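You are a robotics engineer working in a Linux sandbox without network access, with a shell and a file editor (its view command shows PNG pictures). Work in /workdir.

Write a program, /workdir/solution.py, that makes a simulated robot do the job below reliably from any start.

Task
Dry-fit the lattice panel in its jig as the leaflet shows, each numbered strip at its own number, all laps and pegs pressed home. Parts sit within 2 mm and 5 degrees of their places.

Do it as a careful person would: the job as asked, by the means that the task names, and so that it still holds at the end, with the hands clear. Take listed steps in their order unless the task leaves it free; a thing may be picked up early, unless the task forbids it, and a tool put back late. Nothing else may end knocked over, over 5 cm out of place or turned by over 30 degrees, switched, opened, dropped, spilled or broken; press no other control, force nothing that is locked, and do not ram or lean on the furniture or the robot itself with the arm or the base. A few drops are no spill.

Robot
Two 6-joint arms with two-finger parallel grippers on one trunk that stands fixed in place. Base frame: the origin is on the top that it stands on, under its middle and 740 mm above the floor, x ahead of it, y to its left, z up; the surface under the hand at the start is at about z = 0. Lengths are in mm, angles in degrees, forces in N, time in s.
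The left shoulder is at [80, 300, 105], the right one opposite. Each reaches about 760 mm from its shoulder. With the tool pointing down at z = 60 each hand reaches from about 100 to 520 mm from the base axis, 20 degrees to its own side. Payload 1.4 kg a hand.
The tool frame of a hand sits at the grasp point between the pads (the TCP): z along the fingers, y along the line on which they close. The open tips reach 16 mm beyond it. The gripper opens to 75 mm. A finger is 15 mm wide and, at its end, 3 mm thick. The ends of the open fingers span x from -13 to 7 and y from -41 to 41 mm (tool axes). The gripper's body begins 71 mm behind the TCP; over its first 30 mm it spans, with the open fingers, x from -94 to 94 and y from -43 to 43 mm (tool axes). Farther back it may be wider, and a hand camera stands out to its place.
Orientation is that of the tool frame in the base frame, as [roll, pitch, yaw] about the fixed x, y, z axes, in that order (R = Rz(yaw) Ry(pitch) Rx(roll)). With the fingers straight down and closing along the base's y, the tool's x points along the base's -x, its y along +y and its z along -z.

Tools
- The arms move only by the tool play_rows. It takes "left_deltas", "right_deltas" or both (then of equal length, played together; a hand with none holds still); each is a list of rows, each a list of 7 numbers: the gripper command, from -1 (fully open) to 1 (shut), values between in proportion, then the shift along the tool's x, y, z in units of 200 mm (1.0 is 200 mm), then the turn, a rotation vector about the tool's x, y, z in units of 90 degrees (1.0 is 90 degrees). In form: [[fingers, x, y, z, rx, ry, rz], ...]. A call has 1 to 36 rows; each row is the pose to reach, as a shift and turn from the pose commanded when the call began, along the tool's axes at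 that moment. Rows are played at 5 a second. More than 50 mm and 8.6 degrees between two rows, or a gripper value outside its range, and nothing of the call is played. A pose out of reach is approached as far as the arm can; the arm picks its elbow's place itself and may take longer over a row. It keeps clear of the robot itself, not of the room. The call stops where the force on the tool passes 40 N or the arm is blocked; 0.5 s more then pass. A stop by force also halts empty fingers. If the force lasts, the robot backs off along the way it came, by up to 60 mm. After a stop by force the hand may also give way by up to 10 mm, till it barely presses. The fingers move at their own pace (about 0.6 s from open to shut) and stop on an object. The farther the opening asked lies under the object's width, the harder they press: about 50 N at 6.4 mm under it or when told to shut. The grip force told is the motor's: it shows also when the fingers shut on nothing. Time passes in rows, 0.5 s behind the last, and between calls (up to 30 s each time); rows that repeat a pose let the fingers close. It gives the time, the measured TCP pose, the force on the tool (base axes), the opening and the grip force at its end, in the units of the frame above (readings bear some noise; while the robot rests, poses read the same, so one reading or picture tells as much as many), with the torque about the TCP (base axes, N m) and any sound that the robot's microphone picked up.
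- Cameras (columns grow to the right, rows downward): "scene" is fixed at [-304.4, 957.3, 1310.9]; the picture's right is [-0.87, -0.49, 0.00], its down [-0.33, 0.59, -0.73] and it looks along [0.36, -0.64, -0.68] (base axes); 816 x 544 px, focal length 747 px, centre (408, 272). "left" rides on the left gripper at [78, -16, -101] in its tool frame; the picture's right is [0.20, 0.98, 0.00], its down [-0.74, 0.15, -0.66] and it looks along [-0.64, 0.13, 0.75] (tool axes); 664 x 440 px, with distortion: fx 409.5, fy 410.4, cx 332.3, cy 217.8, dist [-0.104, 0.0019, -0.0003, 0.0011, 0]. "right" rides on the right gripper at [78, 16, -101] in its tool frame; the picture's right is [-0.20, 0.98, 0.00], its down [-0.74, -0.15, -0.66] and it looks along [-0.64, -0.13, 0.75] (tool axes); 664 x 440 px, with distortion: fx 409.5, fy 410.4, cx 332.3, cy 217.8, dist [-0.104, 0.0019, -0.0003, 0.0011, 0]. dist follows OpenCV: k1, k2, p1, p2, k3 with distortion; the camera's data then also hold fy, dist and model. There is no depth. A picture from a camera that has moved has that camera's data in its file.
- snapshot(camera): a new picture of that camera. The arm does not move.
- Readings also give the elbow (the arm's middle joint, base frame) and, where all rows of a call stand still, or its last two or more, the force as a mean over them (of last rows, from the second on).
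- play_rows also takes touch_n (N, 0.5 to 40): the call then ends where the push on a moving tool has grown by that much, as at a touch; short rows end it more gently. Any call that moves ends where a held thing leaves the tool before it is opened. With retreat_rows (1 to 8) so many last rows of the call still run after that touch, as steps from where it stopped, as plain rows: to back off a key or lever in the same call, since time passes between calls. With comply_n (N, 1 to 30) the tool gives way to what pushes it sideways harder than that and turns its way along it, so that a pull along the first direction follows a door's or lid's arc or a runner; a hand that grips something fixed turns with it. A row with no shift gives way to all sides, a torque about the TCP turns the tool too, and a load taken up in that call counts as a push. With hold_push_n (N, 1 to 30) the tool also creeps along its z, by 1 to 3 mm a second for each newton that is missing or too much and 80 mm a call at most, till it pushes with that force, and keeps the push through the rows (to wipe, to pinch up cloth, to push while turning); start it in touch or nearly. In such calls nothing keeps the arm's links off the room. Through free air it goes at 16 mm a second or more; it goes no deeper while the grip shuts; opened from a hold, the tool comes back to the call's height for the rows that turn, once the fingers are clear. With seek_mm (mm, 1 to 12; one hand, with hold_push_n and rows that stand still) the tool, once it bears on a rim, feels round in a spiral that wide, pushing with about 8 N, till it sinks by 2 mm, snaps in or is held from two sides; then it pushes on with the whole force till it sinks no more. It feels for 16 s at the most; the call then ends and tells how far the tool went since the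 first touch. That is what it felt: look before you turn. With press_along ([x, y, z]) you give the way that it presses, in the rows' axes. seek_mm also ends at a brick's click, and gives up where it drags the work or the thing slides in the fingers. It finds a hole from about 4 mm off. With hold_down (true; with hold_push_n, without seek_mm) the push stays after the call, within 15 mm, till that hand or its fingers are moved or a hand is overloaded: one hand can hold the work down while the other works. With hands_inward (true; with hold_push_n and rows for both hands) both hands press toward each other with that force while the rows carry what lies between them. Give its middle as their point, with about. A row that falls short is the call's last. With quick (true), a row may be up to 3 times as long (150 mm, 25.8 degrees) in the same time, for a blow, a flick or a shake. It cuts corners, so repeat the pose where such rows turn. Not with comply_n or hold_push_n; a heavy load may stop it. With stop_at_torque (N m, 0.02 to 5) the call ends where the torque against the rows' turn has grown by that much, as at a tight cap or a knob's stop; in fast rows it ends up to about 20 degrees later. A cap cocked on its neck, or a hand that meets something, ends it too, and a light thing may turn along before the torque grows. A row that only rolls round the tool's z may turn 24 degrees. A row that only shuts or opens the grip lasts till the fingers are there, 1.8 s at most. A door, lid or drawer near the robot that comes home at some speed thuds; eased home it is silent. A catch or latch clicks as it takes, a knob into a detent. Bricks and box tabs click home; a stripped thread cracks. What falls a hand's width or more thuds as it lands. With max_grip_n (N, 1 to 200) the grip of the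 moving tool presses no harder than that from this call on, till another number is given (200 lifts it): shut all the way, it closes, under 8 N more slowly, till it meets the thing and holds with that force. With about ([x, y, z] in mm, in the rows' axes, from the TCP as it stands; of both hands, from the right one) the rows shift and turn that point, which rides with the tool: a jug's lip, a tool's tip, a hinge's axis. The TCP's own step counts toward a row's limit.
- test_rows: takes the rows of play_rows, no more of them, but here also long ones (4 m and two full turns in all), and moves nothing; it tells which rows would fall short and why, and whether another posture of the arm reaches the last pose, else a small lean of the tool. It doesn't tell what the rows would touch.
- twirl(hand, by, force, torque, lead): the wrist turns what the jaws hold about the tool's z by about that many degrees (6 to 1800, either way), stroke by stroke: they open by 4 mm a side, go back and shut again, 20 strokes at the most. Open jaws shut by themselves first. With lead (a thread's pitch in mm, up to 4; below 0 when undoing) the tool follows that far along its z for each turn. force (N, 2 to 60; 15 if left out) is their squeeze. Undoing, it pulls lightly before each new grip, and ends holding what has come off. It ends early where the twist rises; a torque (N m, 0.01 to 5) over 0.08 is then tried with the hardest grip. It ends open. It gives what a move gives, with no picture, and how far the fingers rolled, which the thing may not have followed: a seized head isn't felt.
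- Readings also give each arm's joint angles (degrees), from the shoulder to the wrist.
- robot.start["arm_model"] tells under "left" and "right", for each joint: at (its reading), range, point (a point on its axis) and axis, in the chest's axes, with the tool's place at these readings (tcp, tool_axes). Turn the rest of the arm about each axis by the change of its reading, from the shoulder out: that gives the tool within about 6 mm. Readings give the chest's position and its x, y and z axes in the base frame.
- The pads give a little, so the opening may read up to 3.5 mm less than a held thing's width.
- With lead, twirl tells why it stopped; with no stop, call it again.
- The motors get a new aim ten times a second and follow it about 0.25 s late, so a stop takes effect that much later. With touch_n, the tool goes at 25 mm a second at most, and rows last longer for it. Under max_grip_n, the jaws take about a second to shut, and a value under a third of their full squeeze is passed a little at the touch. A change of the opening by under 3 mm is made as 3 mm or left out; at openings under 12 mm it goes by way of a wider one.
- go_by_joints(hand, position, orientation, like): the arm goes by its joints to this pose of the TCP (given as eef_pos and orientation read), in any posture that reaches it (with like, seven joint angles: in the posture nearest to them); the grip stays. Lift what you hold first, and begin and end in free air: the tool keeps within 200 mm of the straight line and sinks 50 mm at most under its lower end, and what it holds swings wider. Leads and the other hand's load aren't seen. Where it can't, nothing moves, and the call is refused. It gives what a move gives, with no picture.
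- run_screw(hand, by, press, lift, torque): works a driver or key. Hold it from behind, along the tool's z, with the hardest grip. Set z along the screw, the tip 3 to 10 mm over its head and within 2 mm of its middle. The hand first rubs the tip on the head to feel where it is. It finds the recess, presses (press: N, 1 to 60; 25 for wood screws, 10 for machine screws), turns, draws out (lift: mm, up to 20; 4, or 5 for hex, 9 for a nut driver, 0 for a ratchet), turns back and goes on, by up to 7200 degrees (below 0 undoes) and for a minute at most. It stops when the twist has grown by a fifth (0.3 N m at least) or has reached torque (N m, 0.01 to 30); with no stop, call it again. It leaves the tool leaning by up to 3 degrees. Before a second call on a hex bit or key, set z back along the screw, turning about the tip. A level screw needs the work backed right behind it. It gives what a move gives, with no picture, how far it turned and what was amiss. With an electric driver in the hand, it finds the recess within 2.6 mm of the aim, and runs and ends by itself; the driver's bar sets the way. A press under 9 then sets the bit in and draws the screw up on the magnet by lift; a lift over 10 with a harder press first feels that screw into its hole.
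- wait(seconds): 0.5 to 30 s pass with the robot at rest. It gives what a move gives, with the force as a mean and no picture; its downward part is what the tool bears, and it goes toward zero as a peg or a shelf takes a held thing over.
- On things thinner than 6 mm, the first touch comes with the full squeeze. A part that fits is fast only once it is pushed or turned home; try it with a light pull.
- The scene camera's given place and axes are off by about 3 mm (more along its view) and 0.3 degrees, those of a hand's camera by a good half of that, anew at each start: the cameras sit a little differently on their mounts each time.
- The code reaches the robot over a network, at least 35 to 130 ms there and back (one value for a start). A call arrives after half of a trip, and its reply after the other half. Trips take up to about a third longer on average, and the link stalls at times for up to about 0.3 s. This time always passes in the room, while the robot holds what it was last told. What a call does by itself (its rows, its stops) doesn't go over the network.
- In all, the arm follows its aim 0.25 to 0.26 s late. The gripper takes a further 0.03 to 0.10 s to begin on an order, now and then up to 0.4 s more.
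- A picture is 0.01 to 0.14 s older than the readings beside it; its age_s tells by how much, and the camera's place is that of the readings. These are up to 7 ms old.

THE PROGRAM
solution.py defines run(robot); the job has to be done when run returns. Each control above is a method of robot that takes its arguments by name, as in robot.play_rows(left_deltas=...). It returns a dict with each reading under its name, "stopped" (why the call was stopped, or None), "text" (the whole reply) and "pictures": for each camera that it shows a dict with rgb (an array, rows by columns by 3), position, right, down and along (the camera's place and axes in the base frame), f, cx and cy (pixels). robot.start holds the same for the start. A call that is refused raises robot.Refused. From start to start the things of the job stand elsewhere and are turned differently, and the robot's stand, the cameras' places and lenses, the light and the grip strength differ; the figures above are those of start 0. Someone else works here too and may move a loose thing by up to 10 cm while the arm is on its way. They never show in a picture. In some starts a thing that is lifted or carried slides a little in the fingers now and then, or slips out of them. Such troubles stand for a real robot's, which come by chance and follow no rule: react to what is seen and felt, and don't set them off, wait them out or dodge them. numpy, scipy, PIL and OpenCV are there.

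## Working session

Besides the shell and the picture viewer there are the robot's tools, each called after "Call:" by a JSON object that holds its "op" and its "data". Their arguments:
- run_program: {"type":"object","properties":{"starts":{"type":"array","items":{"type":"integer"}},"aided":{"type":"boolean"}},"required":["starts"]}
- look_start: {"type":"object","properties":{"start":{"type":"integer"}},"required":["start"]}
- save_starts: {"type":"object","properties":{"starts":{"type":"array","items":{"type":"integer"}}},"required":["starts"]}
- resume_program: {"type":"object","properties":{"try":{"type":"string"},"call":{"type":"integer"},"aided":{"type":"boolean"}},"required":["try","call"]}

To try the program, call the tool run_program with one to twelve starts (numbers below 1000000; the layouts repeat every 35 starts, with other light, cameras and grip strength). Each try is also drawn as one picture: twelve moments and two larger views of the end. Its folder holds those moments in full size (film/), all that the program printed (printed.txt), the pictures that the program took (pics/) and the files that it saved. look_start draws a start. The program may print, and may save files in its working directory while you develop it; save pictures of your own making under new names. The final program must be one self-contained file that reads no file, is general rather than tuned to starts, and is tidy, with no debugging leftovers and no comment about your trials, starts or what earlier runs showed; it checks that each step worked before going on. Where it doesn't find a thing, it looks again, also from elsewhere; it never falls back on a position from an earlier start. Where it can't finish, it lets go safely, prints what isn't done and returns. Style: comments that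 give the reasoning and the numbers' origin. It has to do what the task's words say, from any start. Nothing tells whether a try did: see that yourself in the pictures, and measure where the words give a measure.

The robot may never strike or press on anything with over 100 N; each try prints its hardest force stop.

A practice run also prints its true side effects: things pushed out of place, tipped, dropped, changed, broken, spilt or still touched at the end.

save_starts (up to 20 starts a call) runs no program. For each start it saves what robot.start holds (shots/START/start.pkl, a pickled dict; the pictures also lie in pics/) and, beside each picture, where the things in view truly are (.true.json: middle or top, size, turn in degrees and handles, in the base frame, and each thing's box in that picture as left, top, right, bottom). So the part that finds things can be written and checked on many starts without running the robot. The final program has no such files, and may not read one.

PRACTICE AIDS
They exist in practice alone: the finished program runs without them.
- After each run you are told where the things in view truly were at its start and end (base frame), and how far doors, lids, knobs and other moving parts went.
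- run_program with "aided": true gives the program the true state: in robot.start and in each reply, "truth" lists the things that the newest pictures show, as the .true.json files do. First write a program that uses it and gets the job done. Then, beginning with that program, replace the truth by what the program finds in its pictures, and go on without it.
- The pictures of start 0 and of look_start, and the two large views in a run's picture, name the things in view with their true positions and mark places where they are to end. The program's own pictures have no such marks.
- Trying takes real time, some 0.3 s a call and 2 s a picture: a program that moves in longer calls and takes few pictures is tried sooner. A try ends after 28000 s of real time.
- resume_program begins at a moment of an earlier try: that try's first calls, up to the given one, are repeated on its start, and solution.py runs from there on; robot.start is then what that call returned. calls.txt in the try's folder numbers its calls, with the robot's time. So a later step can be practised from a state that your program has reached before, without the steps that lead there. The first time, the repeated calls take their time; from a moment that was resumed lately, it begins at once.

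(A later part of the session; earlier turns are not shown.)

```bash
cd /workdir && cat src/e_finding.py src/f_planning.py
```

```text
# ------------------------------------------------------------------------------------------------
# Finding the jig and the parts in a picture
# ------------------------------------------------------------------------------------------------

RED = .18          # halfway between the redness of the parts and that of everything else
STOCK = [(kind.shape, slot) for kind, slots in SLOTS.items() for slot in slots]


def grown(mask, pixels):
    return cv2.dilate(mask.astype('u1'), np.ones((2 * pixels + 1,) * 2)) > 0


def find_jig(view):
    """The jig's pose in the base frame from a scene picture, or None."""
    cell, half = 5, 100  # a plan of the bench in cells of 5 mm, and the template's half size
    xs, ys = np.arange(-700, 1200, cell), np.arange(-1100, 1100, cell)
    plan = np.stack(np.broadcast_arrays(xs[:, None], ys, FLOOR), -1)
    xy = view.project(plan)[0]
    seen = view.inside(xy)
    # Most of what lies before the robot is bare bench.
    before = seen & (np.abs(plan[..., 0] - 250) < 300) & (np.abs(plan[..., 1]) < 450)
    view.grey = np.median(view.sample(view.hue, xy)[before], 0)
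    yellow = (view.sample(view.yellowness(), xy).clip(0, .35) * seen).astype('f4')
    cells = np.stack(np.meshgrid(*[np.arange(-half, half + 1)] * 2, indexing='ij'), -1)
    above = shift(z=1e5) @ turn(X, 180)
    material = cast(above, FIXTURE, cells.reshape(-1, 2) * (1, -1) * cell / 1e5)[1]
    template = np.select([material == PINE, material == PLY], [1, .45]).reshape(cells.shape[:2])
    template = (template - cv2.GaussianBlur(template, (0, 0), 6)).astype('f4')
    found = []
    for yaw in range(0, 360, 3):
        turned = cv2.warpAffine(template, cv2.getRotationMatrix2D((half, half), yaw, 1),
                                template.shape)
        _, score, _, (j, i) = cv2.minMaxLoc(cv2.matchTemplate(yellow, turned, cv2.TM_CCORR))
        found.append((score, xs[i + half], ys[j + half], yaw))
    _, x, y, yaw = max(found)
    jig = shift(x, y) @ turn(Z, yaw)
    view.camera = inv(jig) @ view.told
    fit = Fit(view, FIXTURE, STOCK + [LEAFLET], pose(), variances(5, 5, 2, .2, .2, 1.5))
    if fit.share < .25:
        return None
    view.camera = inv(fit.move) @ view.camera
    return jig @ fit.move


def middle(kind, T):
    return T @ shift(z=kind.height / 2)


def tilted(T):
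    return T[2, 2] < np.cos(np.radians(1))


class Survey:
    """A picture compared with the model at every second pixel."""

    STEP = 2

    def __init__(self, view, things):
        self.view, self.ground, self.things = view, things, things + view.hand
        self.rays = view.grid(self.STEP)
        depth, material, _, _ = cast(view.camera, self.things, self.rays.reshape(-1, 2))
        self.depth, self.material = (a.reshape(self.rays.shape[:2]) for a in (depth, material))
        self.points = apply(view.camera, np.dstack([self.rays * self.depth[..., None], self.depth]))
        self.area = (self.depth * self.STEP / view.f) ** 2  # of a pixel, in square mm
        x0, x1, y0, y1 = BENCH_AREA
        self.on_bench = ((self.points[..., :2] > (x0, y0))
                         & (self.points[..., :2] < (x1, y1))).all(-1)
        bare = self.on_bench & (self.material == BENCH)
        if view.hand and bare.mean() > .04:
            view.grey = np.median(view.hue[::self.STEP, ::self.STEP][bare], 0)
        self.red = view.redness()[::self.STEP, ::self.STEP]
        # Where the colour tells nothing new: on known wood, the hand, the leaflet, in the dark.
        self.mute = grown(np.isin(self.material, (WOOD, DOWEL, BLACK, PAPER)), 1) \
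            | (view.ycc[::self.STEP, ::self.STEP, 0] < 15)

    def evidence(self, pale=False):
        """1 for wood that the model doesn't explain, -2 where there plainly is none, else 0."""
        level = np.where(self.material == BENCH, .08, .115) if pale else RED
        return np.where(self.red > level, 1, -2).astype('f4') * ~self.mute

    def strays(self, pale=False):
        """Masks of the patches of unexplained wood, largest first."""
        wood = (self.evidence(pale) > 0) & self.on_bench
        # The white tallies and the dark notches would cut a strip into pieces.
        size = int(9 * self.view.f / np.median(self.depth) / self.STEP) * 2 + 1
        joined = cv2.morphologyEx(wood.astype('u1'), cv2.MORPH_CLOSE, np.ones((min(size, 9),) * 2))
        count, labels = cv2.connectedComponents(joined)
        areas = np.bincount(labels[wood], self.area[wood], count)
        patches = [wood & (labels == k) for k in np.argsort(-areas) if k and areas[k] > 120]
        # Colours run into each other, so red wood has a pale fringe.
        return [patch for patch in patches if not pale or (self.red[patch] > .21).mean() < .15]

    def silhouette(self, kind, T):
        """The pixels at which a part in that pose would show."""
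        depth, _, _, which = cast(self.view.camera, [(kind.shape, T)], self.rays.reshape(-1, 2))
        return ((which == 0) & (depth < self.depth.ravel() + 1)).reshape(self.depth.shape)

    def rim(self, silhouette):
        """The pixels around a silhouette at which no wood is expected."""
        return grown(silhouette, 5) & ~grown(silhouette, 2) & ~self.mute

    def coloured(self, kind, silhouette):
        """How much of a silhouette has the part's colour."""
        level, rim = RED, self.rim(silhouette)
        if kind.upright is PEG and rim.any():  # pale, but about 0.1 redder than what is around it
            level = np.median(self.red[rim]) + .05
        return (self.red[silhouette] > level).mean() if silhouette.any() else 0.

    def visible(self, points, border=6):
        """Which points are in view and not hidden, and their rows and columns."""
        xy, depth = self.view.project(points)
        spots = (self.view.pixel(xy) / self.STEP).round().astype(int)[..., ::-1]
        index = tuple(np.moveaxis(spots.clip(0, np.array(self.depth.shape) - 1), -1, 0))
        return self.view.inside(xy, border) & (self.depth[index] > depth - 4), index

    def shows_well(self, kind, T):
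        eye = self.view.camera[:3, 3] - middle(kind, T)[:3, 3]
        top = apply(T, [(x, 0, kind.height) for x in np.linspace(-.5, .5, 21) * kind.length])
        return self.visible(top)[0].mean() > .6 and norm(eye) < 420 and eye[2] > .45 * norm(eye)

    def match(self, kind, T, spread):
        """Fits a part near a pose: a score and the fitted pose, or None if it isn't there."""
        fit = Fit(self.view, [(kind.shape, T)], self.things, middle(kind, T), variances(*spread))
        T = fit.move @ T
        # Where few edges are found, the colour has to be all the clearer. A peg is round and as
        # bright as its block, so it may show no edges at all.
        share, colour = (.2, .8) if kind.upright is PEG else (.4, .95)
        if kind.upright is not PEG and (fit.count < 20 or fit.share < .7 * share):
            return None
        if self.coloured(kind, self.silhouette(kind, T)) < (.6 if fit.share > share else colour):
            return None
        return (fit.share - .75 * share) * fit.count, T

    def directions(self, patch, z, evidence):
        """The three directions along which most of a patch's outline runs, seen from above."""
        outline = patch & grown(evidence < 0, 1)
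        points = self.view.on_plane(self.rays[outline], z)
        across = apply(turn(Z, -np.arange(180)), points)[..., 1] / 2.5
        scores = np.array([(np.bincount((row - row.min(initial=0)).astype(int)) ** 2).sum()
                           for row in across])
        peaks = np.flatnonzero(scores == maximum_filter1d(scores, 13, mode='wrap'))
        return peaks[np.argsort(-scores[peaks])[:3]]

    def placements(self, kind, patch, frame, evidence):
        """Where along the axes of frame a part covers most of a patch, and little besides.

        If its ends don't show there are several such poses.
        """
        size = np.array([kind.length, kind.width])
        points = self.view.on_plane(self.rays[patch][::5], frame[2, 3] + kind.height / 2)
        points = apply(inv(frame), points)[:, :2]
        low = np.minimum(points.min(0), points.max(0) - size) - 10
        xs, ys = map(np.arange, low, np.maximum(points.max(0), points.min(0) + size) + 10, (2, 2))
        plan = 0
        for z in (1, kind.height - 1):
            seen, index = self.visible(apply(frame, np.stack(
                np.broadcast_arrays(xs[:, None], ys, z), -1)), 0)
            plan = plan + evidence[index] * seen
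        sums = cv2.matchTemplate(plan, np.ones((size / 2).round().astype(int), 'f4'), cv2.TM_CCORR)
        best = sums.max(1)
        rows = np.flatnonzero((best > best.max() - 3 * kind.width) & (best > 0))
        rows = rows[(rows - best.argmax()) % 6 == 0][:12]
        return [frame @ shift(*low + 2 * np.array([row, sums[row].argmax()]) + size / 2 - 1)
                for row in rows]

    def settled(self, kind, T):
        """The pose in which a part that shows at T would rest on what is under it."""
        xs = np.linspace(-.49, .49, 24) * kind.length
        under = list(itertools.product(xs, np.array([-.3, 0, .3]) * kind.width, [0]))
        eye = self.view.camera[:3, 3]
        for _ in range(2):
            heights = heights_of(self.ground, apply(T, under)).reshape(24, 3).max(1)
            # It lies on two points, one to either side of its middle.
            slopes = (heights[12:] - heights[:12, None]) / (xs[12:] - xs[:12, None])
            levels = heights[12:] - slopes * xs[12:]
            ray = middle(kind, T)[:3, 3] - eye
            T = pose(ray * (levels.max() - T[2, 3]) / ray[2]) @ T
        return T @ turn(Y, -np.degrees(np.arctan(slopes.flat[levels.argmax()])))

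    def ranked(self, guesses, spread, evidence):
        """Fits the guesses (kind, pose) that cover most wood; gives score, kind, pose of each."""
        covers = np.array([(evidence * self.area)[self.silhouette(*guess)].sum()
                           for guess in guesses])
        found = []
        for k in np.argsort(-covers)[:24]:
            kind, T = guesses[k]
            for flip in kind.flips if covers[k] > .6 * covers.max() else ():
                result = self.match(kind, T @ turn(Z, flip), spread)
                found += [(result[0], kind, result[1])] if result else []
        return found

    def explanations(self, patch, stances, pale):
        """The parts that a patch might be: score, kind and pose of each."""
        evidence, guesses = self.evidence(pale), []
        levels = np.unique(np.percentile(self.points[grown(patch, 6), 2], (20, 95)).round())
        for z in levels:
            for yaw in self.directions(patch, z + 8, evidence):
                frame = turn(Z, yaw) @ shift(z=z)
                guesses += [(kind, self.settled(kind, T)) for kind in stances
                            for T in self.placements(kind, patch, frame, evidence)]
        # On the bench it lies level; on or beside something it may be tilted.
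        return self.ranked(guesses, (4, 3, .5, .3, .3, 1.5), evidence) + (
            self.ranked(guesses, (4, 3, 2.5, 8, 1.5, 1.5), evidence) if len(levels) > 1 else [])


def tally_scores(view, T, others):
    """How well 1 to 7 white bars fit the top of a cross strip; None if it doesn't show well."""
    along = np.arange(-14, 14.1, .25)
    points = apply(T, np.stack(np.broadcast_arrays(along, [[-1.5], [0], [1.5]], CROSS.height), -1))
    xy, depth = view.project(points)
    hidden = cast(view.camera, others, xy.reshape(-1, 2))[0] < depth.ravel() - 1
    pixels = norm(view.pixel(xy[1, -1]) - view.pixel(xy[1, 0])) / 28  # per mm along the strip
    steep = view.camera[2, 3] - points[1, 56, 2] > .5 * norm(view.camera[:3, 3] - points[1, 56])
    if hidden.any() or not view.inside(xy).all() or pixels * TALLY < 4 or not steep:
        return None
    profile = view.sample(view.rgb, xy)[..., 2].mean(0)  # white stands out most in blue
    scores = []
    for number in NUMBER_Y:
        bars = TALLY * (np.arange(number) - (number - 1) / 2)
        # The strip may be a millimetre off along itself; two would turn a bar into a gap.
        trials = [np.exp(-(along[:, None] - bars - slip) ** 2 / (2 * .8 ** 2)).sum(1)
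                  for slip in np.arange(-1, 1.1, .25)]
        scores.append(max(np.corrcoef(profile, trial)[0, 1] for trial in trials))
    return np.array(scores)


# ------------------------------------------------------------------------------------------------
# Planning: room for the arm, ways through it, places to look from, and grasps
# ------------------------------------------------------------------------------------------------

SWAY = np.array([1, 1, .8, .5, .5, .4])  # how much a degree of each joint moves things about


class Space:
    """The obstacles for one arm."""

    def __init__(self, arm, blocks):
        self.arm = arm
        frames, self.halves, self.radii = (np.array(a) for a in zip(*blocks))
        self.frames = inv(frames)

    def distance(self, points):
        """From each point (N x 3) to the nearest obstacle."""
        nearest = np.full(len(points), 200.)
        low, high = points.min(0), points.max(0)
        middles = apply(self.frames, [(low + high) / 2])[:, 0]
        close = (norm(np.maximum(np.abs(middles) - self.halves, 0), axis=1) - self.radii
                 < norm(high - low) / 2 + 120)
        for frame, half, radius in zip(self.frames[close], self.halves[close], self.radii[close]):
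            beyond = np.abs(points @ frame[:3, :3].T + frame[:3, 3]) - half
            deepest = np.maximum(np.maximum(beyond[:, 0], beyond[:, 1]), beyond[:, 2])
            outside = np.maximum(beyond, 0)
            away = np.sqrt(np.einsum('ij,ij->i', outside, outside)) + np.minimum(deepest, 0)
            nearest = np.minimum(nearest, away - radius)
        return nearest

    def clearance(self, q, opening, load=None):
        """The least gap around arm, hand and load (kind, pose in the tool), for stacked q."""
        true = self.arm.calibration.true_joints(q)
        frames = [self.arm.calibration.root @ T for T in links(true)]
        hand = hand_balls(self.arm.side, opening)
        if load:
            hand = np.vstack([hand, part_balls(*load)])
        groups = [(frames[5], hand)] + [(frames[k], np.array(b)) for k, b in LINK_BALLS.items()]
        least = np.full(len(q), 200.)
        for frame, balls in groups:
            middles = apply(frame, balls[:, :3])
            gaps = self.distance(middles.reshape(-1, 3)).reshape(len(q), -1) - balls[:, 3]
            least = np.minimum(least, gaps.min(1))
        if load:
            least = np.minimum(least, own_room(true, part_balls(*load), (42, 48, 48)))
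        # What the robot allows has a margin in it already.
        as_read, as_is = self.arm.allowance(np.stack([q, true]), opening)
        return np.minimum(least, 1.5 * np.minimum(as_read - 2, as_is + 3))

    def route(self, goal, opening, load, margin):
        """Waypoints from where the arm is to goal; None if no way is found."""
        ends = np.array([self.arm.plan, goal])
        end_tools, end_gaps = links(ends)[-1], self.clearance(ends, opening, load)
        if end_gaps[1] < 0:
            return None

        def walk(a, b):
            """The postures from a toward b as far as they have room, and whether that is all."""
            q = np.linspace(a, b, int(np.abs(b - a) @ SWAY / 2) + 3)
            # The full margin can't be had at ends that lie close to something; it is built up.
            away = norm(links(q)[-1][:, None, :3, 3] - end_tools[:, :3, 3], axis=2)
            needed = np.minimum((np.minimum(end_gaps, margin) - 1 + .08 * away).min(1), margin)
            roomy = self.clearance(q, opening, load) >= needed
            return q[:max(roomy.argmin(), 1)] if not roomy.all() else q, roomy.all()

        def ways():
            """Straight, over the top, folded up, and along random trees grown from both ends."""
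            yield list(ends)
            for height in (30, 60, 90, 120):
                yield [ends[0], *(raised(q, height) for q in ends), goal]
            yield [ends[0], *(folded(q) for q in ends), goal]
            trees = [[ends[0]]], [[goal]]
            for attempt in range(400):
                own, other = trees[attempt % 2], trees[1 - attempt % 2]
                branch = own[-1 - int(len(own) * RANDOM.random() ** 2)]
                q = branch[-1]
                lures = raised(q, 150), folded(q), other[0][0]
                aim = q + RANDOM.random() * (lures[RANDOM.integers(3)] - q) \
                    + RANDOM.normal(0, RANDOM.uniform(1, 10), 6) / SWAY ** 2
                steps = walk(q, aim.clip(LOWEST + 3, HIGHEST - 3))[0]
                if len(steps) > 3:
                    own.append(branch + [steps[-2]])
                    nearest = min(other, key=lambda each: np.abs(each[-1] - steps[-2]) @ SWAY)
                    if walk(steps[-2], nearest[-1])[1]:
                        yield (own[-1] + nearest[::-1])[::1 - 2 * (attempt % 2)]

        for way in ways():
            if all(walk(a, b)[1] for a, b in zip(way, way[1:])):
                for k in list(range(len(way) - 2, 0, -1)):
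                    if walk(way[k - 1], way[k + 1])[1]:
                        del way[k]
                return way[1:]
        return None


def raised(q, height):
    """The posture with the wrist so much higher, drawn in where the reach runs out."""
    tool = links(q)[-1]
    inward = -tool[:3, 3] * (1, 1, 0) / norm(tool[:2, 3])
    trials = joints(pose((0, 0, height) + np.arange(0, 200, 10)[:, None] * inward) @ tool)
    usable = trials[:, 2] > LOWEST[2] + 3
    return trials[usable.argmax()].clip(LOWEST + 3, HIGHEST - 3) if usable.any() else q


def folded(q):
    """The parked posture, swung and rolled like q."""
    return np.r_[q[0], PARKED[1:5], q[5]]


def part_balls(kind, T):
    kind, T = kind.upright, T @ kind.origin
    if kind is PEG:
        return np.c_[apply(T, [(0, 0, z) for z in np.linspace(4, 31, 5)]), np.full(5, 4.5)]
    xs = np.linspace(-1, 1, int(kind.length / 14)) * (kind.length / 2 - 6)
    ys, zs, radius = ((-8, 8), (8,), 9.5) if kind.width > kind.height else ((0,), (5, 13), 6)
    middles = list(itertools.product(xs, ys, zs))
    return np.c_[apply(T, middles), np.full(len(middles), radius)]


def viewpoints(arm, view, points, weights, distances, opening):
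    """Postures that show weighted points, and how well: nothing hidden, from above and near."""
    count = 5000
    targets = points[RANDOM.choice(len(points), count, p=weights / weights.sum())]
    targets[::2] = weights @ points / weights.sum()
    root = arm.calibration.root
    swing = np.degrees(np.arctan2(*(targets[:, :2] - root[:2, 3]).T[::-1]))
    tools = (turn(Z, swing + RANDOM.uniform(-150, 150, count)) @ turn(X, RANDOM.normal(0, 15, count))
             @ DOWN @ turn(Y, RANDOM.uniform(-35, 35, count)))
    cameras = tools @ arm.calibration.mount
    rays = np.c_[RANDOM.uniform(-.5, .5, count), RANDOM.uniform(-.4, 0, count), np.ones(count)]
    rays *= RANDOM.uniform(*distances, count)[:, None] / norm(rays, axis=1, keepdims=True)
    cameras[:, :3, 3] = targets - (cameras[:, :3, :3] @ rays[..., None])[..., 0]
    q = arm.solve(cameras @ inv(arm.calibration.mount))
    keep = np.flatnonzero(leeway(q) > 5)[:500]
    q, cameras = q[keep], cameras[keep]

    local = apply(inv(cameras), points)
    xy = local[..., :2] / np.maximum(local[..., 2:], 1)
    step = 8
    rays = view.grid(step)
    hand = [(gripper_shape(opening + 4), up(inv(arm.calibration.mount), 1000))]
    hidden = (cast(shift(z=1000), hand, rays.reshape(-1, 2))[3] == 0).reshape(rays.shape[:2])
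    column, row = np.moveaxis((view.pixel(xy) / step).round().astype(int), -1, 0)
    seen = view.inside(xy, 20) & ~hidden[row.clip(0, len(hidden) - 1),
                                         column.clip(0, hidden.shape[1] - 1)]
    distance = norm(local, axis=2)
    steepness = (cameras[:, None, 2, 3] - points[:, 2]) / distance
    quality = ((steepness - .4) / .4).clip(0, 1) * (1.2 * distances[1] / distance).clip(0, 1) ** 3
    return q, (seen * quality) @ weights


def grasps(kind):
    """Tool poses on an upright part, and what speaks against each.

    The fingers close across the part. They may lean along it: leaning outward adds reach.
    """
    tools, costs = [], []
    depths = (kind.depth, 5.5) if kind in (CROSS, LONG) else (kind.depth,)
    for hold, lean, flip, depth in itertools.product(kind.holds, range(-30, 41, 10), kind.flips,
                                                     depths):
        tool = turn(Z, flip) @ DOWN @ turn(Y, -lean)
        tips = apply(tool, [(-6, 0, TIP), (5.5, 0, TIP)])
        # The middle of the pads' contact with the part goes to the hold.
        middle = tips[:, 0].mean() + tool[0, 2] / tool[2, 2] * depth / 2
        tools.append(shift(hold - middle, 0, kind.height - depth - tips[:, 2].min()) @ tool)
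        costs.append((lean / 20) ** 2 + (hold / 40) ** 2 + 1.5 * (kind.depth - depth))
    return np.array(tools), np.array(costs)


HOVER = 32  # lifts a part out of any rack or notch with 15 mm to spare


def strain(arm, tools):
    """What speaks against working at these tool poses; inf if they are out of reach."""
    q = arm.solve(np.stack([tools, up(tools, HOVER + 4)]))
    room = leeway(q).min(0)
    return np.where(room > 3, 12 / np.maximum(room, 3), np.inf), q[0]
```

```bash
cd /workdir && cat src/g_workshop.py
```

```text
# ------------------------------------------------------------------------------------------------
# What is known about the bench, and how the arms look at it
# ------------------------------------------------------------------------------------------------

class Part:
    def __init__(self, kind):
        self.kind = kind            # as it stands or lies now
        self.pose = None            # on the bench, in a rack or in the jig; None if held or lost
        self.fitted = False
        self.tallies = np.zeros(7)  # summed evidence for the numbers 1 to 7

    @property
    def thing(self):
        return self.kind.shape, self.pose

    @property
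    def loose(self):
        return self.pose is not None and not self.fitted

    @property
    def number(self):
        """The number on a cross strip, once it has been read beyond doubt."""
        second, best = np.sort(self.tallies)[-2:]
        return int(self.tallies.argmax()) + 1 if best > .8 and best - second > .05 else None


class Workshop:
    CELL = 12

    def __init__(self, robot):
        self.robot = robot
        self.arms = [Arm(robot, side) for side in SIDES]
        self.parts = [Part(kind) for kind in KINDS for _ in range(kind.count)]
        self.base = None   # the base frame's pose in the world
        self.views = {}    # each camera's last picture
        self.setbacks = 0  # since the last part went in
        self.astray = []   # the kinds of which a part has gone astray, and so may have toppled
        self.unseen = list(STOCK)  # slots that are taken to be full until they have been seen
        # How much each cell of the bench is worth a look, and how often it has had one in vain.
        x0, x1, y0, y1 = BENCH_AREA
        cells = np.array(list(itertools.product(range(x0 + 20, x1 - 20, self.CELL),
                                                range(y0 + 20, y1 - 20, self.CELL), [12])))
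        self.cells = cells[heights_of([LEAFLET], cells) < 1]
        self.interest = np.ones(len(self.cells))
        self.puzzled = np.zeros(len(self.cells))

    # ---- the model ----

    def things(self, without=None):
        return FIXTURE + [LEAFLET] + [part.thing for part in self.parts
                                      if part.pose is not None and part is not without]

    def body(self):
        """The robot's mast, and the plates that the arms are screwed to."""
        blocks = [capsule((0, 0, 0), (0, 0, 32), 49), capsule((0, 0, 32), (0, 0, 85), 35),
                  capsule((0, 0, 90), (-155, 0, 550), 25),
                  capsule((-155, 0, 550), (-110, 0, 690), 80)]
        blocks += [block((24, 96), (y - 100, y + 100), (0, 1)) for y in (-300, 300)]
        return [(self.base @ frame, half, radius) for frame, half, radius in blocks]

    def blocks(self, without=None):
        """Obstacles other than the arms."""
        return self.body() + [(T @ frame, half, radius)
                              for shape, T in self.things(without) + [ROOM]
                              for frame, half, radius in shape.blocks]

    def taken(self, T):
        return any(part.pose is not None and norm(part.pose[:3, 3] - T[:3, 3]) < 12
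                   for part in self.parts)

    def other(self, arm):
        return self.arms[1 - self.arms.index(arm)]

    def space(self, arm, without=None, q=None, low=0):
        """The obstacles for an arm, with the other one parked or in the posture q."""
        other = self.other(arm)
        q = self.parking(other) if q is None else q
        frames = [other.calibration.root @ T for T in links(other.calibration.true_joints(q))]
        balls = {0: [(0, 0, -90, 40), (0, 0, -45, 40), (20, 0, 0, 42)], **LINK_BALLS,
                 5: hand_balls(other.side, other.opening)[-22:]}
        # The robot refuses to bring one arm much closer than 25 mm to the other.
        limbs = [(frames[k] @ pose(ball[:3]), np.zeros(3), ball[3] + 25)
                 for k in balls for ball in balls[k]]
        limbs.append((frames[5] @ shift(-10, 0, -10), np.array([16, 45, 26]), 15))
        if other.load:
            part, seat = other.load
            limbs += [(frames[5] @ seat @ T, half, 5) for T, half, _ in part.kind.shape.blocks]
        floor = block((-2000, 2000), (-2000, 2000), (-200, low))
        return Space(arm, self.blocks(without) + limbs + [floor])

    def missing(self, kind=None):
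        held = [arm.load[0] for arm in self.arms if arm.load]
        return [part for part in self.parts
                if part.pose is None and part not in held and kind in (None, part.kind)]

    def wonder(self, points, radius, worth):
        """Makes the cells near some points worth a look."""
        points = points[::len(points) // 200 + 1]
        near = norm(self.cells[:, None, :2] - points[:, :2], axis=2).min(1) < radius
        self.interest[near] = np.maximum(self.interest[near], worth * .4 ** self.puzzled[near])
        return near

    def lose(self, part):
        """A part isn't where it was; someone may have moved it by up to 10 cm."""
        self.wonder(apply(part.pose, part.kind.shape.corners), 110, 30)
        part.__init__(part.kind.upright)
        self.astray.append(part.kind)

    # ---- moving about ----

    @staticmethod
    def parking(arm):
        return PARKED * (SIDES[arm.side], 1, 1, 1, 1, 1.)

    def travel(self, arm, goal, opening=None, alone=True):
        """Takes an arm to a posture, keeping clear of everything; the other arm parks first."""
        other = self.other(arm)
        if alone and np.abs(other.plan - self.parking(other)).max() > 1:
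            self.travel(other, self.parking(other), alone=False)
        if arm.adrift:
            arm.anchor()
        opening = arm.opening if opening is None or arm.load else opening
        load = arm.load and (arm.load[0].kind, arm.load[1])
        width = arm.gap if load else max(opening, arm.opening)
        # Until an arm is calibrated, its fingertips may be 25 mm from where they are read.
        margins = (16, 9) if len(arm.calibration.sightings) > 1 else (45, 30)
        space = self.space(arm, q=other.q, low=FENCE + 2)  # a part may have been put anywhere
        way = next(filter(None, (space.route(goal, width, load, m) for m in margins)), None)
        if way is None:
            raise Trouble(f'no free way for the {arm.side} arm')
        arm.opening = opening
        arm.sweep(way)
        arm.anchor()  # over many calls, the commanded pose can creep away by millimetres

    def look_at(self, points, weights=None, arms=None, distances=(230, 330), variety=0.):
        """Takes a picture from where a free hand sees the points best."""
        weights = np.ones(len(points)) if weights is None else weights
        options = []
        for arm in arms or [arm for arm in self.arms if not arm.load]:
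            q, worth = viewpoints(arm, self.views[arm.side], points, weights, distances, 12)
            worth = worth / weights.sum() * (1 - np.abs(q - arm.plan).max(1, initial=0) / 1500)
            for seen, *_ in arm.calibration.sightings[-5:]:
                worth *= 1 - variety * np.exp(-(norm(q - seen, axis=1) / 70) ** 2)
            best = np.argsort(-worth)[:60]
            margin = 25 if len(arm.calibration.sightings) > 1 else 55
            if len(best):
                free = self.space(arm).clearance(q[best], 12) > margin
                options += [(worth[k], arm, q[k]) for k in best[free][:3]]
        for _, arm, q in sorted(options, key=lambda option: -option[0]):
            try:
                self.travel(arm, q, 12)
            except Trouble:
                continue
            return self.look(arm)
        raise Trouble('no place to look from')

    # ---- looking ----

    def look(self, arm):
        """A picture from a hand. Whatever shows of the jig in it also calibrates that arm."""
        view = View(self.robot.snapshot(camera=arm.side)['pictures'][arm.side])
        view.grey, self.views[arm.side] = self.views[arm.side].grey, view
        calibration = arm.calibration
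        arm.q = joints(inv(arm.root) @ view.told @ inv(MOUNTS[arm.side]))
        hand = [(gripper_shape(arm.gap), pose())]
        if arm.load:
            hand.append((arm.load[0].kind.shape, arm.load[1]))

        def aim(camera):
            view.camera = camera
            view.hand = [(shape, camera @ inv(calibration.mount) @ T) for shape, T in hand]

        camera, doubt = calibration.expect(arm.q, arm.heading)
        aim(camera)
        known = [part for part in self.parts if part.pose is not None]
        landmarks = FIXTURE + [part.thing for part in known if part.fitted]
        others = [LEAFLET] + [part.thing for part in known if not part.fitted] + view.hand
        if len(calibration.sightings) < 2:
            others += STOCK
        else:
            doubt = 4 * doubt
        fit = Fit(view, landmarks, others, camera, doubt)
        view.anchored = fit.share > .45 and fit.count > (50 if calibration.sightings else 200)
        if view.anchored:
            aim(camera @ inv(twist(fit.x)))
            calibration.learn(arm.q, arm.heading, view.camera, fit.information)
        return view

    def recheck(self, view, part):
        """Measures a part anew. If it isn't about where it was, it is lost; says which."""
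        survey, kind = Survey(view, self.things(part)), part.kind
        spread = (2, 2, 2, 4, 1, 1) if tilted(part.pose) else (2, 2, 1, .2, .2, 1)
        found = survey.match(kind, part.pose, spread)
        # Notches repeat, so a part that has been moved along itself still fits quite well.
        guesses = [(kind, part.pose @ shift(k * PITCH)) for k in range(-3, 4)
                   if kind.length > 4 * PITCH]
        if found is None or any(score > 1.05 * found[0] + 6 and kind.apart(T, found[1]) > 20
                                for score, _, T in survey.ranked(guesses, spread, survey.evidence())):
            self.lose(part)
            return False
        part.pose = found[1]
        return True

    def identify(self, survey, patch, pale):
        """Enters the part that a patch of wood is, if that is clear; says whether it was."""
        stances = [kind for kind in STANCES if (kind.upright is PEG) == pale
                   and (kind in KINDS or kind.upright in self.astray)]
        # Toppled or tilted, a part has to fit better to be believed.
        found = [(score * (1 - .1 * (kind not in KINDS) - .1 * tilted(T)), kind, T)
                 for score, kind, T in survey.explanations(patch, stances, pale)]
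        score, kind, T = max(found, key=lambda each: each[0], default=(0, None, None))
        if score < (5 if pale else 20):
            return False
        rivals = [(other, U) for each, other, U in found if each > .92 * score - (2 if pale else 4)
                  and (other is not kind or kind.apart(T, U) > 12)]
        if rivals or not survey.shows_well(kind, T):
            for other, U in rivals + [(kind, T)]:
                self.wonder(apply(U, other.shape.corners), 20, 100)
            return False
        for part in self.parts if not self.missing(kind.upright) else []:
            if part.kind.upright is kind.upright and part.loose \
                    and norm(part.pose[:3, 3] - T[:3, 3]) < 120:
                self.lose(part)  # it may be the one that was moved here
        for part in self.missing(kind.upright)[:1]:
            slots = [slot for slot in SLOTS.get(kind, []) if kind.apart(slot, T) < 6]
            part.kind, part.pose = kind, (slots + [T])[0]
            return True
        return False

    def take_stock(self, view):
        """Updates all that is known about the loose parts from a hand's picture."""
        def surveyed():
            return Survey(view, self.things() + self.unseen)

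        survey = surveyed()
        around = grown(np.any([p for p in survey.strays() if survey.area[p].sum() > 400], 0)
                       & survey.on_bench, 3)
        for part in self.parts:
            if part.loose and survey.shows_well(part.kind, part.pose):
                silhouette = survey.silhouette(part.kind, part.pose)
                if survey.coloured(part.kind, silhouette) < .3:
                    self.lose(part)
                elif (silhouette & around).any() and part.kind in (STILE, RAIL):
                    self.recheck(view, part)
        for kind, slots in SLOTS.items():
            spread = (.3 if kind is PEG else 1.2, .4, .4, .3, .3, .3)
            for slot in slots:
                if self.missing(kind) and not self.taken(slot) and survey.shows_well(kind, slot):
                    unseen = [thing for thing in self.unseen if thing[1] is not slot]
                    closer = Survey(view, self.things() + unseen)
                    if closer.match(kind, slot, spread):
                        self.missing(kind)[0].pose, self.unseen = slot, unseen
                    elif closer.coloured(kind, closer.silhouette(kind, slot)) < .3:
                        self.unseen = unseen
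        # Pegs are pale, and are only sought outside their block once it has been seen.
        survey, strays = surveyed(), []
        presumed = sum(shape is PEG.shape for shape, _ in self.unseen)
        for pale in (False, True)[:1 + (len(self.missing(PEG)) > presumed)]:
            while any(self.identify(survey, patch, pale) for patch in survey.strays(pale)[:4]):
                survey = surveyed()
            strays += survey.strays(pale)
        for part in self.parts:
            if part.kind is CROSS and part.loose:
                self.read_number(view, part)

        xy, depth = view.project(self.cells)
        seen = view.inside(xy, 15) & (depth < 500) & (view.camera[2, 3] > .45 * depth)
        seen[seen] = cast(view.camera, view.hand + [LEAFLET], xy[seen])[0] > depth[seen] - 5
        self.interest[seen] *= .02
        for patch in strays:
            self.puzzled[self.wonder(view.on_plane(survey.rays[patch], 12), 45, 100)] += 1

    def read_number(self, view, part):
        scores = tally_scores(view, part.pose, self.things(part) + view.hand)
        if scores is not None and scores.max() > part.tallies.max():
            part.tallies = scores

    def read_numbers(self):
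        """Looks closer at the cross strips whose numbers are in doubt."""
        strips = [part for part in self.parts if part.kind is CROSS and part.pose is not None]
        for _ in range(10):
            numbers = [part.number for part in strips]
            doubtful = [part for part in strips if not part.fitted
                        and (part.number is None or numbers.count(part.number) > 1)]
            if not doubtful:
                return
            for part in doubtful:
                part.tallies = np.zeros(7)
            bars = [(x, 0, CROSS.height) for x in (-16, 0, 16)]
            points = np.vstack([apply(part.pose, bars) for part in doubtful])
            self.take_stock(self.look_at(points, distances=(150, 230), variety=.5))
            strips = [part for part in strips if part.pose is not None]

    def scan_scene(self):
        """Notes where the scene camera, too coarse to tell parts apart, shows unexplained wood."""
        view = View(self.robot.snapshot(camera='scene')['pictures']['scene'])
        view.camera, view.grey = self.views['scene'].camera, self.views['scene'].grey
        survey = Survey(view, self.things())
        for patch in survey.strays():
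            self.wonder(view.on_plane(survey.rays[patch], 9), 25, 100)

    def search(self, wanted):
        """Looks about until the wanted parts are found, or it seems no use."""
        for attempt in range(36):
            kinds = [part.kind for part in wanted if part.pose is None]
            if not kinds:
                return
            if attempt % 12 == 6:
                self.scan_scene()
            if attempt == 18:
                self.astray, self.unseen = self.astray + kinds, []
            slots = [slot[:3, 3] for kind in kinds for slot in SLOTS.get(kind, [])
                     if not self.taken(slot)]
            if slots and attempt % 6 == 3:
                points = np.array(slots) + (0, 0, 20)
            else:
                self.interest = np.maximum(self.interest, .01)
                chosen = RANDOM.choice(len(self.cells), 400, p=self.interest / self.interest.sum())
                points = self.cells[chosen]
                self.interest[chosen] *= .7  # some can't be seen from anywhere
            try:
                self.take_stock(self.look_at(points, variety=.4))
            except Trouble:
                continue

    def begin(self):
        """Finds the jig, and calibrates both arms on it."""
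        self.views = {name: View(picture) for name, picture in self.robot.start['pictures'].items()}
        jig = find_jig(self.views['scene'])
        for arm in self.arms:  # up and back, which is safe wherever things stand
            arm.anchor()
            arm.sweep([raised(arm.plan, 80), self.parking(arm)])
        for _ in range(3):
            view = View(self.robot.snapshot(camera='scene')['pictures']['scene'])
            found = find_jig(view)
            if found is not None:
                jig, self.views['scene'] = found, view
                break
        if jig is None:
            raise Trouble('the jig was not found')
        self.base = inv(jig)
        for arm in self.arms:
            arm.calibration = Calibration(self.base @ arm.root, MOUNTS[arm.side])
        self.scan_scene()
        self.wonder(np.array(PEG_SLOTS)[:, :3, 3], 25, 200)  # too pale to show in that picture
        for arm in self.arms:
            # The jig's half and the racks on this arm's side, from five different directions.
            ys = (-190, 50) if arm.side == 'right' else (50, 420)
            points = np.array(list(itertools.product(np.linspace(-110, 170, 8),
                                                     np.linspace(*ys, 8), [FENCE])))
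            for _ in range(12):
                view = self.look_at(points, arms=[arm], distances=(200, 330), variety=.9)
                if len(arm.calibration.sightings) > 2:
                    self.take_stock(view)
                if len(arm.calibration.sightings) == 5:
                    break
            else:
                raise Trouble(f'the {arm.side} camera does not make out the jig')
        # The arms now know better than the scene camera where the robot stands.
        misses = [(arm.calibration.root - self.base @ arm.root)[:3, 3] for arm in self.arms]
        self.base = pose(np.mean(misses, 0) * (1, 1, 0)) @ self.base
```

```bash
cd /workdir && cat src/h_handling.py
```

```text
# ------------------------------------------------------------------------------------------------
# Taking parts up and putting them down
# ------------------------------------------------------------------------------------------------

GRASPS = {kind: grasps(kind) for kind in STANCES}
REGRASP = 5  # costs as much as a grasp that leans by 45 degrees or is 90 mm off the middle
WAITING = 80  # how far back a hand stands from a part that the other one holds


class Handler(Workshop):
    def ways_to_hold(self, arm, part, T, held):
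        """For each grasp (a tool pose on the part) with the part at T: cost, tool pose, opening."""
        kind = part.kind
        tools = T @ kind.alike[:, None] @ held
        costs, q = strain(arm, tools)
        openings, usable = np.zeros(costs.shape), np.isfinite(costs)
        if usable.any():
            space = self.space(arm, part)
            # The fingertips go down to 1.5 mm over rack or fence; the room beside them and around
            # the arm shows in the gap that is left a little higher up.
            way = np.vstack([arm.solve(up(tools[usable], height)) for height in (0, 6, HOVER)])
            widths = kind.width + np.array([9, 14, 20])
            low, higher, above = np.stack([space.clearance(way, width).reshape(3, -1)
                                           for width in widths], 1)
            tight = (21 / higher.clip(.1, 7) - 3 + 60 / above.clip(4, 15) - 4 + [[2], [.6], [0]]
                     + np.where((low > .5) & (above > 2), 0, np.inf))
            costs[usable] += tight.min(0)
            openings[usable] = widths[tight.argmin(0)]
            frames = links(q[usable])
            pushing = q[usable] + torques(frames, frames[5][:, :3, 3], (0, 0, -kind.firm)) \
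                / arm.STIFFNESS
            costs[usable] += (6 - arm.allowance(pushing, kind.width)).clip(0) / 2
        best = costs.argmin(0), np.arange(len(held))
        return costs[best], tools[best], openings[best]

    def grasp_costs(self, part, T):
        """By arm and grasp."""
        held, costs = GRASPS[part.kind]
        return np.array([self.ways_to_hold(arm, part, T, held)[0] + costs / 2 for arm in self.arms])

    def feet(self):
        return [capsule(*apply(arm.calibration.root, [(0, 0, -105), (0, 0, 0)]), 50)
                for arm in self.arms]

    def stopovers(self, part):
        """Poses in which a part can be left standing, to be taken anew."""
        kind = part.kind
        count = 6000
        places = apply(self.base, RANDOM.uniform((0, -500, 0), (500, 500, 0), (count, 3)))
        spots = shift(*places.T[:2]) @ turn(Z, 15 * RANDOM.integers(24, size=count))
        xs = np.linspace(-1, 1, 21) * (kind.length / 2 + 10)
        ys = np.array([-1, 1, -1, 0, 1]) * (kind.width / 2 + np.array([9, 9, 3, 0, 3]))
        points = apply(spots, list(itertools.product(xs, ys, [0])))
        x0, x1, y0, y1 = BENCH_AREA
        keep = ((points[..., :2] > (x0 + 20, y0)) & (points[..., :2] < (x1, y1))).all((1, 2))
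        spots, points = spots[keep], points[keep]
        # Only the bench, the fixture and the fitted frame are firm enough to stand on.
        firm = FIXTURE + [each.thing for each in self.parts
                          if each.fitted and each.kind in (STILE, RAIL) and kind is not PEG]
        heights = heights_of(firm, points).reshape(-1, len(xs), len(ys))
        tops = heights.max((1, 2))
        borne = (heights[:, :, 2:] > tops[:, None, None] - .3).all(2)
        keep = np.all([borne[:, (side * xs > .15 * kind.length) & (side * xs < .3 * kind.length)]
                       .any(1) for side in (-1, 1)], 0)
        spots, points = up(spots, tops)[keep], points[keep] + tops[keep, None, None] * (0, 0, 1)
        blocks = [(T @ frame, half, radius) for shape, T in self.things(part)
                  if not any(shape is each for each, _ in firm)
                  for frame, half, radius in shape.blocks]
        room = Space(None, blocks + self.body() + self.feet()).distance(points.reshape(-1, 3))
        return spots[room.reshape(len(spots), -1).min(1) > 8][:250]

    def plan(self, part, goal):
        """The best next move for a part: cost, arm, grasp, and the goal or a stopover."""
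        def best(costs):
            arm, grasp = np.unravel_index(costs.argmin(), costs.shape)
            return costs.min(), self.arms[arm], grasp

        start, end = self.grasp_costs(part, part.pose), self.grasp_costs(part, goal)
        start += RANDOM.uniform(0, 2 * self.setbacks, start.shape)  # so as not to fail alike again
        options = [(*best(start + end), goal)]
        if options[0][0] > start.min() + end.min() + REGRASP:
            spots = self.stopovers(part)
            held, costs = GRASPS[part.kind]
            tools = spots.reshape(-1, 1, 1, 4, 4) @ part.kind.alike[:, None] @ held
            rough = np.stack([strain(arm, tools)[0].min(1) + costs / 2 for arm in self.arms], 1)
            rough = (rough + start).min((1, 2)) + (rough + end).min((1, 2))
            for k in np.argsort(rough)[:40]:
                if rough[k] + REGRASP < min(option[0] for option in options):
                    there = self.grasp_costs(part, spots[k])
                    cost, arm, grasp = best(start + there)
                    options.append((cost + (there + end).min() + REGRASP, arm, grasp, spots[k]))
        return min(options, key=lambda option: option[0])

    def hover(self, part, arm, held, opening):
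        """Goes over a tool pose on a part, and has a last look at the part from there."""
        name = part.kind.name
        self.travel(arm, arm.solve(up(part.pose @ held, HOVER)), opening)
        view, before = self.look(arm), part.pose
        if not self.recheck(view, part):
            self.take_stock(view)
            raise Trouble(f'the {name} is not where it was')
        trace('refit', untwist(inv(before) @ part.pose))
        return view

    @staticmethod
    def take_hold(arm, kind, T, held):
        """Shuts the fingers on a part at T; gives its pose in the tool, or None if they missed."""
        opening = arm.opening
        arm.grip(0)
        miss = untwist(inv(T @ held) @ arm.tool)
        trace('gripped', miss, arm.gap, arm.force)
        if arm.holds(kind):  # the pads centre the part and square it to themselves
            return inv(held @ twist(miss * (1, 0, 1, 0, 1, 0)))
        arm.grip(opening)
        return None

    def pick(self, part, arm, grasp):
        kind = part.kind
        _, (tool,), (opening,) = self.ways_to_hold(arm, part, part.pose, GRASPS[kind][0][[grasp]])
        held = inv(part.pose) @ tool
        view = self.hover(part, arm, held, opening)
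        survey = Survey(view, self.things())
        if survey.coloured(STILE, survey.rim(survey.silhouette(kind, part.pose))) > .08:
            self.take_stock(view)
            raise Trouble(f'something lies beside the {kind.name}')
        tool = part.pose @ held
        aim = arm.descend(tool, (24, 16, 7, 0))
        if arm.tool[2, 3] > tool[2, 3] + 2.5:  # at long reach, friction alone may hold it up so far
            arm.move(up(aim, -3))
        if arm.tool[2, 3] > tool[2, 3] + 3:
            raise Trouble(f'the fingers did not get down beside the {kind.name}')
        seat = self.take_hold(arm, kind, part.pose, held)
        if seat is None:
            self.lose(part)
            raise Trouble(f'the fingers did not close on the {kind.name}')
        arm.load, part.pose, part.fitted = (part, seat), None, False
        arm.move(up(tool, HOVER), step=5)
        self.look_in_hand(arm)

    def shoves(self, part):
        """Shifts, in a part's axes, that bring it into the open or nearer; the best first."""
        balls = part_balls(part.kind, shift(z=4))
        space, options = Space(None, self.blocks(part) + self.feet()), []
        headings = [0, 180] + [side * heading for side in (-1, 1) for heading in range(60, 121, 15)]
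        for heading, length in itertools.product(headings, (30, 55, 80, 105)):
            way = length * turn(Z, heading)[:3, X]
            gaps = np.array([space.distance(apply(part.pose, balls[:, :3] + share * way))
                             for share in np.linspace(0, 1, 9)]) - balls[:, 3]
            # It must not come closer to anything than it is, nor than 12 mm, as it may turn.
            if gaps.min() > min(gaps[0].min() - 1, 12):
                T = part.pose @ pose(way)
                away = min(norm((arm.calibration.root - T)[:2, 3]) for arm in self.arms)
                options.append((min(self.grasp_costs(part, T).min(), 30) + length / 30
                                + abs(away - 300) / 20 - min(gaps[-1].min(), 30) / 5, way))
        return [way for _, way in sorted(options, key=lambda option: option[0])]

    def plan_shove(self, part):
        """The arm, the tool pose beside the part and the shift for a shove; None if there is none.

        Shut fingers need room on one side only, and may lean any way, which adds reach.
        """
        kind, count = part.kind, 8000
        yaw, tilt, lean = (RANDOM.uniform(-span, span, count) for span in (180, 52, 38))
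        hands, fingers = turn(Z, yaw) @ turn(X, tilt) @ DOWN @ turn(Y, lean), finger_balls(0)
        tips = apply(hands, list(itertools.product((-6, 5.5), (-2.7, 2.7), [TIP])))
        hands = pose((0, 0, 2) - tips[np.arange(count), tips[..., 2].argmin(1)]) @ hands
        for way in self.shoves(part)[:8]:
            unit, options = way / norm(way), []
            rim = .5 / np.abs(unit[:2] / (kind.length, kind.width)).max()
            held = pose(-np.outer(rim + RANDOM.uniform(4, 34, count), unit)) @ hands
            gaps = Space(None, kind.shape.blocks).distance(np.vstack(apply(held, fingers[:, :3])))
            close = np.abs((gaps.reshape(count, -1) - fingers[:, 3]).min(1) - 5.5) < 2.5
            tools = part.pose @ pose(np.outer((0, .5, 1), way + 5 * unit))[:, None] @ held[close]
            for arm in self.arms:
                costs, q = strain(arm, tools)
                costs = costs.max(0) + (lean[close] / 20) ** 2 + (tilt[close] / 20) ** 2
                space = self.space(arm, part)
                options += itertools.islice(
                    ((costs[k], arm, held[close][k], way) for k in np.argsort(costs)[:60]
                     if np.isfinite(costs[k]) and space.clearance(q[:, k], 0).min() > 1), 1)
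            if options:
                return min(options, key=lambda option: option[0])[1:]
        return None

    def shove(self, part):
        """Pushes a part that can't be grasped where it is; says whether there was a way to."""
        plan = self.plan_shove(part)
        if plan:
            arm, held, way = plan
            trace('shove', untwist(part.pose), untwist(held), way)
            self.hover(part, arm, held, 0)
            held = inv(part.pose) @ arm.descend(part.pose @ held, (22, 10, 0))
            part.pose = part.pose @ pose(way)
            past = part.pose @ pose(5 * way / norm(way)) @ held
            self.lose(part)  # how far it turns isn't known, so it is looked for anew
            arm.move(past, step=4)
            arm.move(past @ inv(held) @ pose(-8 * way / norm(way)) @ held)
            arm.move(up(arm.planned, HOVER), step=6)
        return bool(plan)

    def plan_meeting(self, giver, taker):
        """Where in the air the other hand can take a toppled part by what should be its top.

        Gives the giver's posture, the taker's as it waits, and its tool pose on the part.
        """
        part, seat = giver.load
        kind, given, count = part.kind.upright, inv(seat @ part.kind.origin), 20000
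        held, costs = GRASPS[kind]
        held = (kind.alike[:, None] @ held).reshape(-1, 4, 4)
        ours, theirs = hand_balls(giver.side, giver.gap), hand_balls(taker.side, kind.width + 15)
        gaps = (norm(apply(held, theirs[:, :3])[:, :, None] - apply(given, ours[:, :3]), axis=3)
                - theirs[:, 3:] - ours[:, 3]).min((1, 2))
        costs = np.resize(costs, len(held)) + np.where(gaps > 2, 150 / gaps.clip(2, 45), np.inf)
        picks = RANDOM.choice(np.argsort(costs)[:20], count)
        spots = self.base @ pose(RANDOM.uniform((200, -120, 110), (400, 120, 260), (count, 3)),
                                 Rotation.from_quat(RANDOM.normal(size=(count, 4))).as_matrix())
        back = shift(z=(0, -WAITING))[:, None]
        ours, theirs = giver.solve(spots @ given @ back), taker.solve(spots @ held[picks] @ back)
        room = leeway(np.vstack([ours, theirs])).min(0)
        costs = costs[picks] + np.where(room > 6, 60 / room.clip(6), np.inf) + spots[:, 2, 3] / 50
        for k in np.argsort(costs)[:min(np.isfinite(costs).sum(), 200)]:
            space = self.space(giver, low=FENCE)
            if space.clearance(ours[:, k], 75, (part.kind, seat)).min() > 20 and \
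                    self.space(taker, q=ours[0, k]).clearance(theirs[1:, k], 75)[0] > 12 and \
                    self.space(taker).clearance(theirs[:, k], 75).min() > 25:
                return ours[0, k], theirs[1, k], held[picks[k]]
        raise Trouble(f'the {kind.name} can not be passed to the other hand as it is held')

    def hand_over(self, giver):
        """Rights a toppled part by passing it to the other hand, as no wrist turns far enough."""
        taker, (part, seat) = self.other(giver), giver.load
        kind = part.kind.upright
        offering, waiting, held = self.plan_meeting(giver, taker)
        self.travel(giver, offering)
        self.travel(taker, waiting, kind.width + 30, alone=False)
        giver.relax()  # which also tells whether the part is still there
        T = giver.tool @ seat @ part.kind.origin
        taker.move(T @ held, step=4)
        taken = self.take_hold(taker, kind, T, held)
        if taken is None:
            taker.move(taker.planned @ shift(z=-WAITING))
            raise Trouble(f'the other hand did not get hold of the {kind.name}')
        part.kind, giver.load, taker.load = kind, None, (part, taken)
        giver.grip(giver.gap + 20)
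        giver.move(giver.planned @ shift(z=-WAITING))
        self.look_in_hand(taker)

    def look_in_hand(self, arm):
        """Looks past the held part, and measures how it sits in the fingers.

        It may be a little off along itself from the start; it may also have slid and swung.
        """
        part, seat = arm.load
        view = self.look(arm)
        pinch = pose((0, 0, TIP - 4), seat[:3, :3])
        frame = view.camera @ inv(arm.calibration.mount) @ pinch
        shows = .01 if part.kind is LONG else 1  # from above, a long strip is the same all along
        still, slid = (Fit(view, view.hand[1:], view.hand[:1] + self.things(), frame,
                           variances(along * shows, .4, down, .2, swing, .25))
                       for along, down, swing in ((1.2, .25, .3), (2.5, 2.5, 3.5)))
        trace('in hand', still.x, still.share, still.count, '|', slid.x, slid.share, slid.count)
        fit = slid if slid.share > max(still.share + .1, .52) and norm(slid.x[:3]) < 6 else still
        if fit.share > .4:
            arm.load = part, pinch @ twist(fit.x) @ inv(pinch) @ seat

    def bring(self, arm, T):
        """Carries the held part over T; returns the pose, of those alike, that it is to get."""
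        part, seat = arm.load
        (cost,), (tool,), _ = self.ways_to_hold(arm, part, up(T, 2.5), inv(seat)[None])
        tool = up(tool, -2.5)
        if np.isinf(cost):
            raise Trouble(f'the {part.kind.name} can not be brought there as it is held')
        self.travel(arm, arm.solve(up(tool, HOVER)))
        self.look_in_hand(arm)
        return tool @ seat

    def set_down(self, arm, T):
        """Stands the held part on a level surface."""
        T = self.bring(arm, T)
        arm.move(up(arm.descend(T @ inv(arm.load[1]), (20, 11, 5)), -1), step=2)
        arm.exert(T, np.array([(0, 0, -2, 0)] * 2))
        trace('down', arm.offset(T), arm.force)
        if arm.offset(T)[Z] > 4:
            raise Trouble(f'something is in the way of the {arm.load[0].kind.name}')
        self.release(arm, T @ twist(arm.offset(T) * (1, 1, 0, 0, 0, 1)))

    def release(self, arm, T):
        part, _ = arm.load
        arm.relax()
        arm.load, part.pose = None, T
        arm.grip(part.kind.width + 9)
        arm.move(up(arm.planned, HOVER), step=6)

    def withdraw(self, arm):
        """Lifts a hand straight up, if it is down among the parts."""
        arm.relax()
        lowest = (arm.tool @ arm.load[1] if arm.load else arm.tool @ shift(z=TIP))[2, 3]
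        if lowest < 56:  # the pegs reach up to 47
            arm.move(up(arm.planned, min(56 - lowest, HOVER + 2)), step=5)
```

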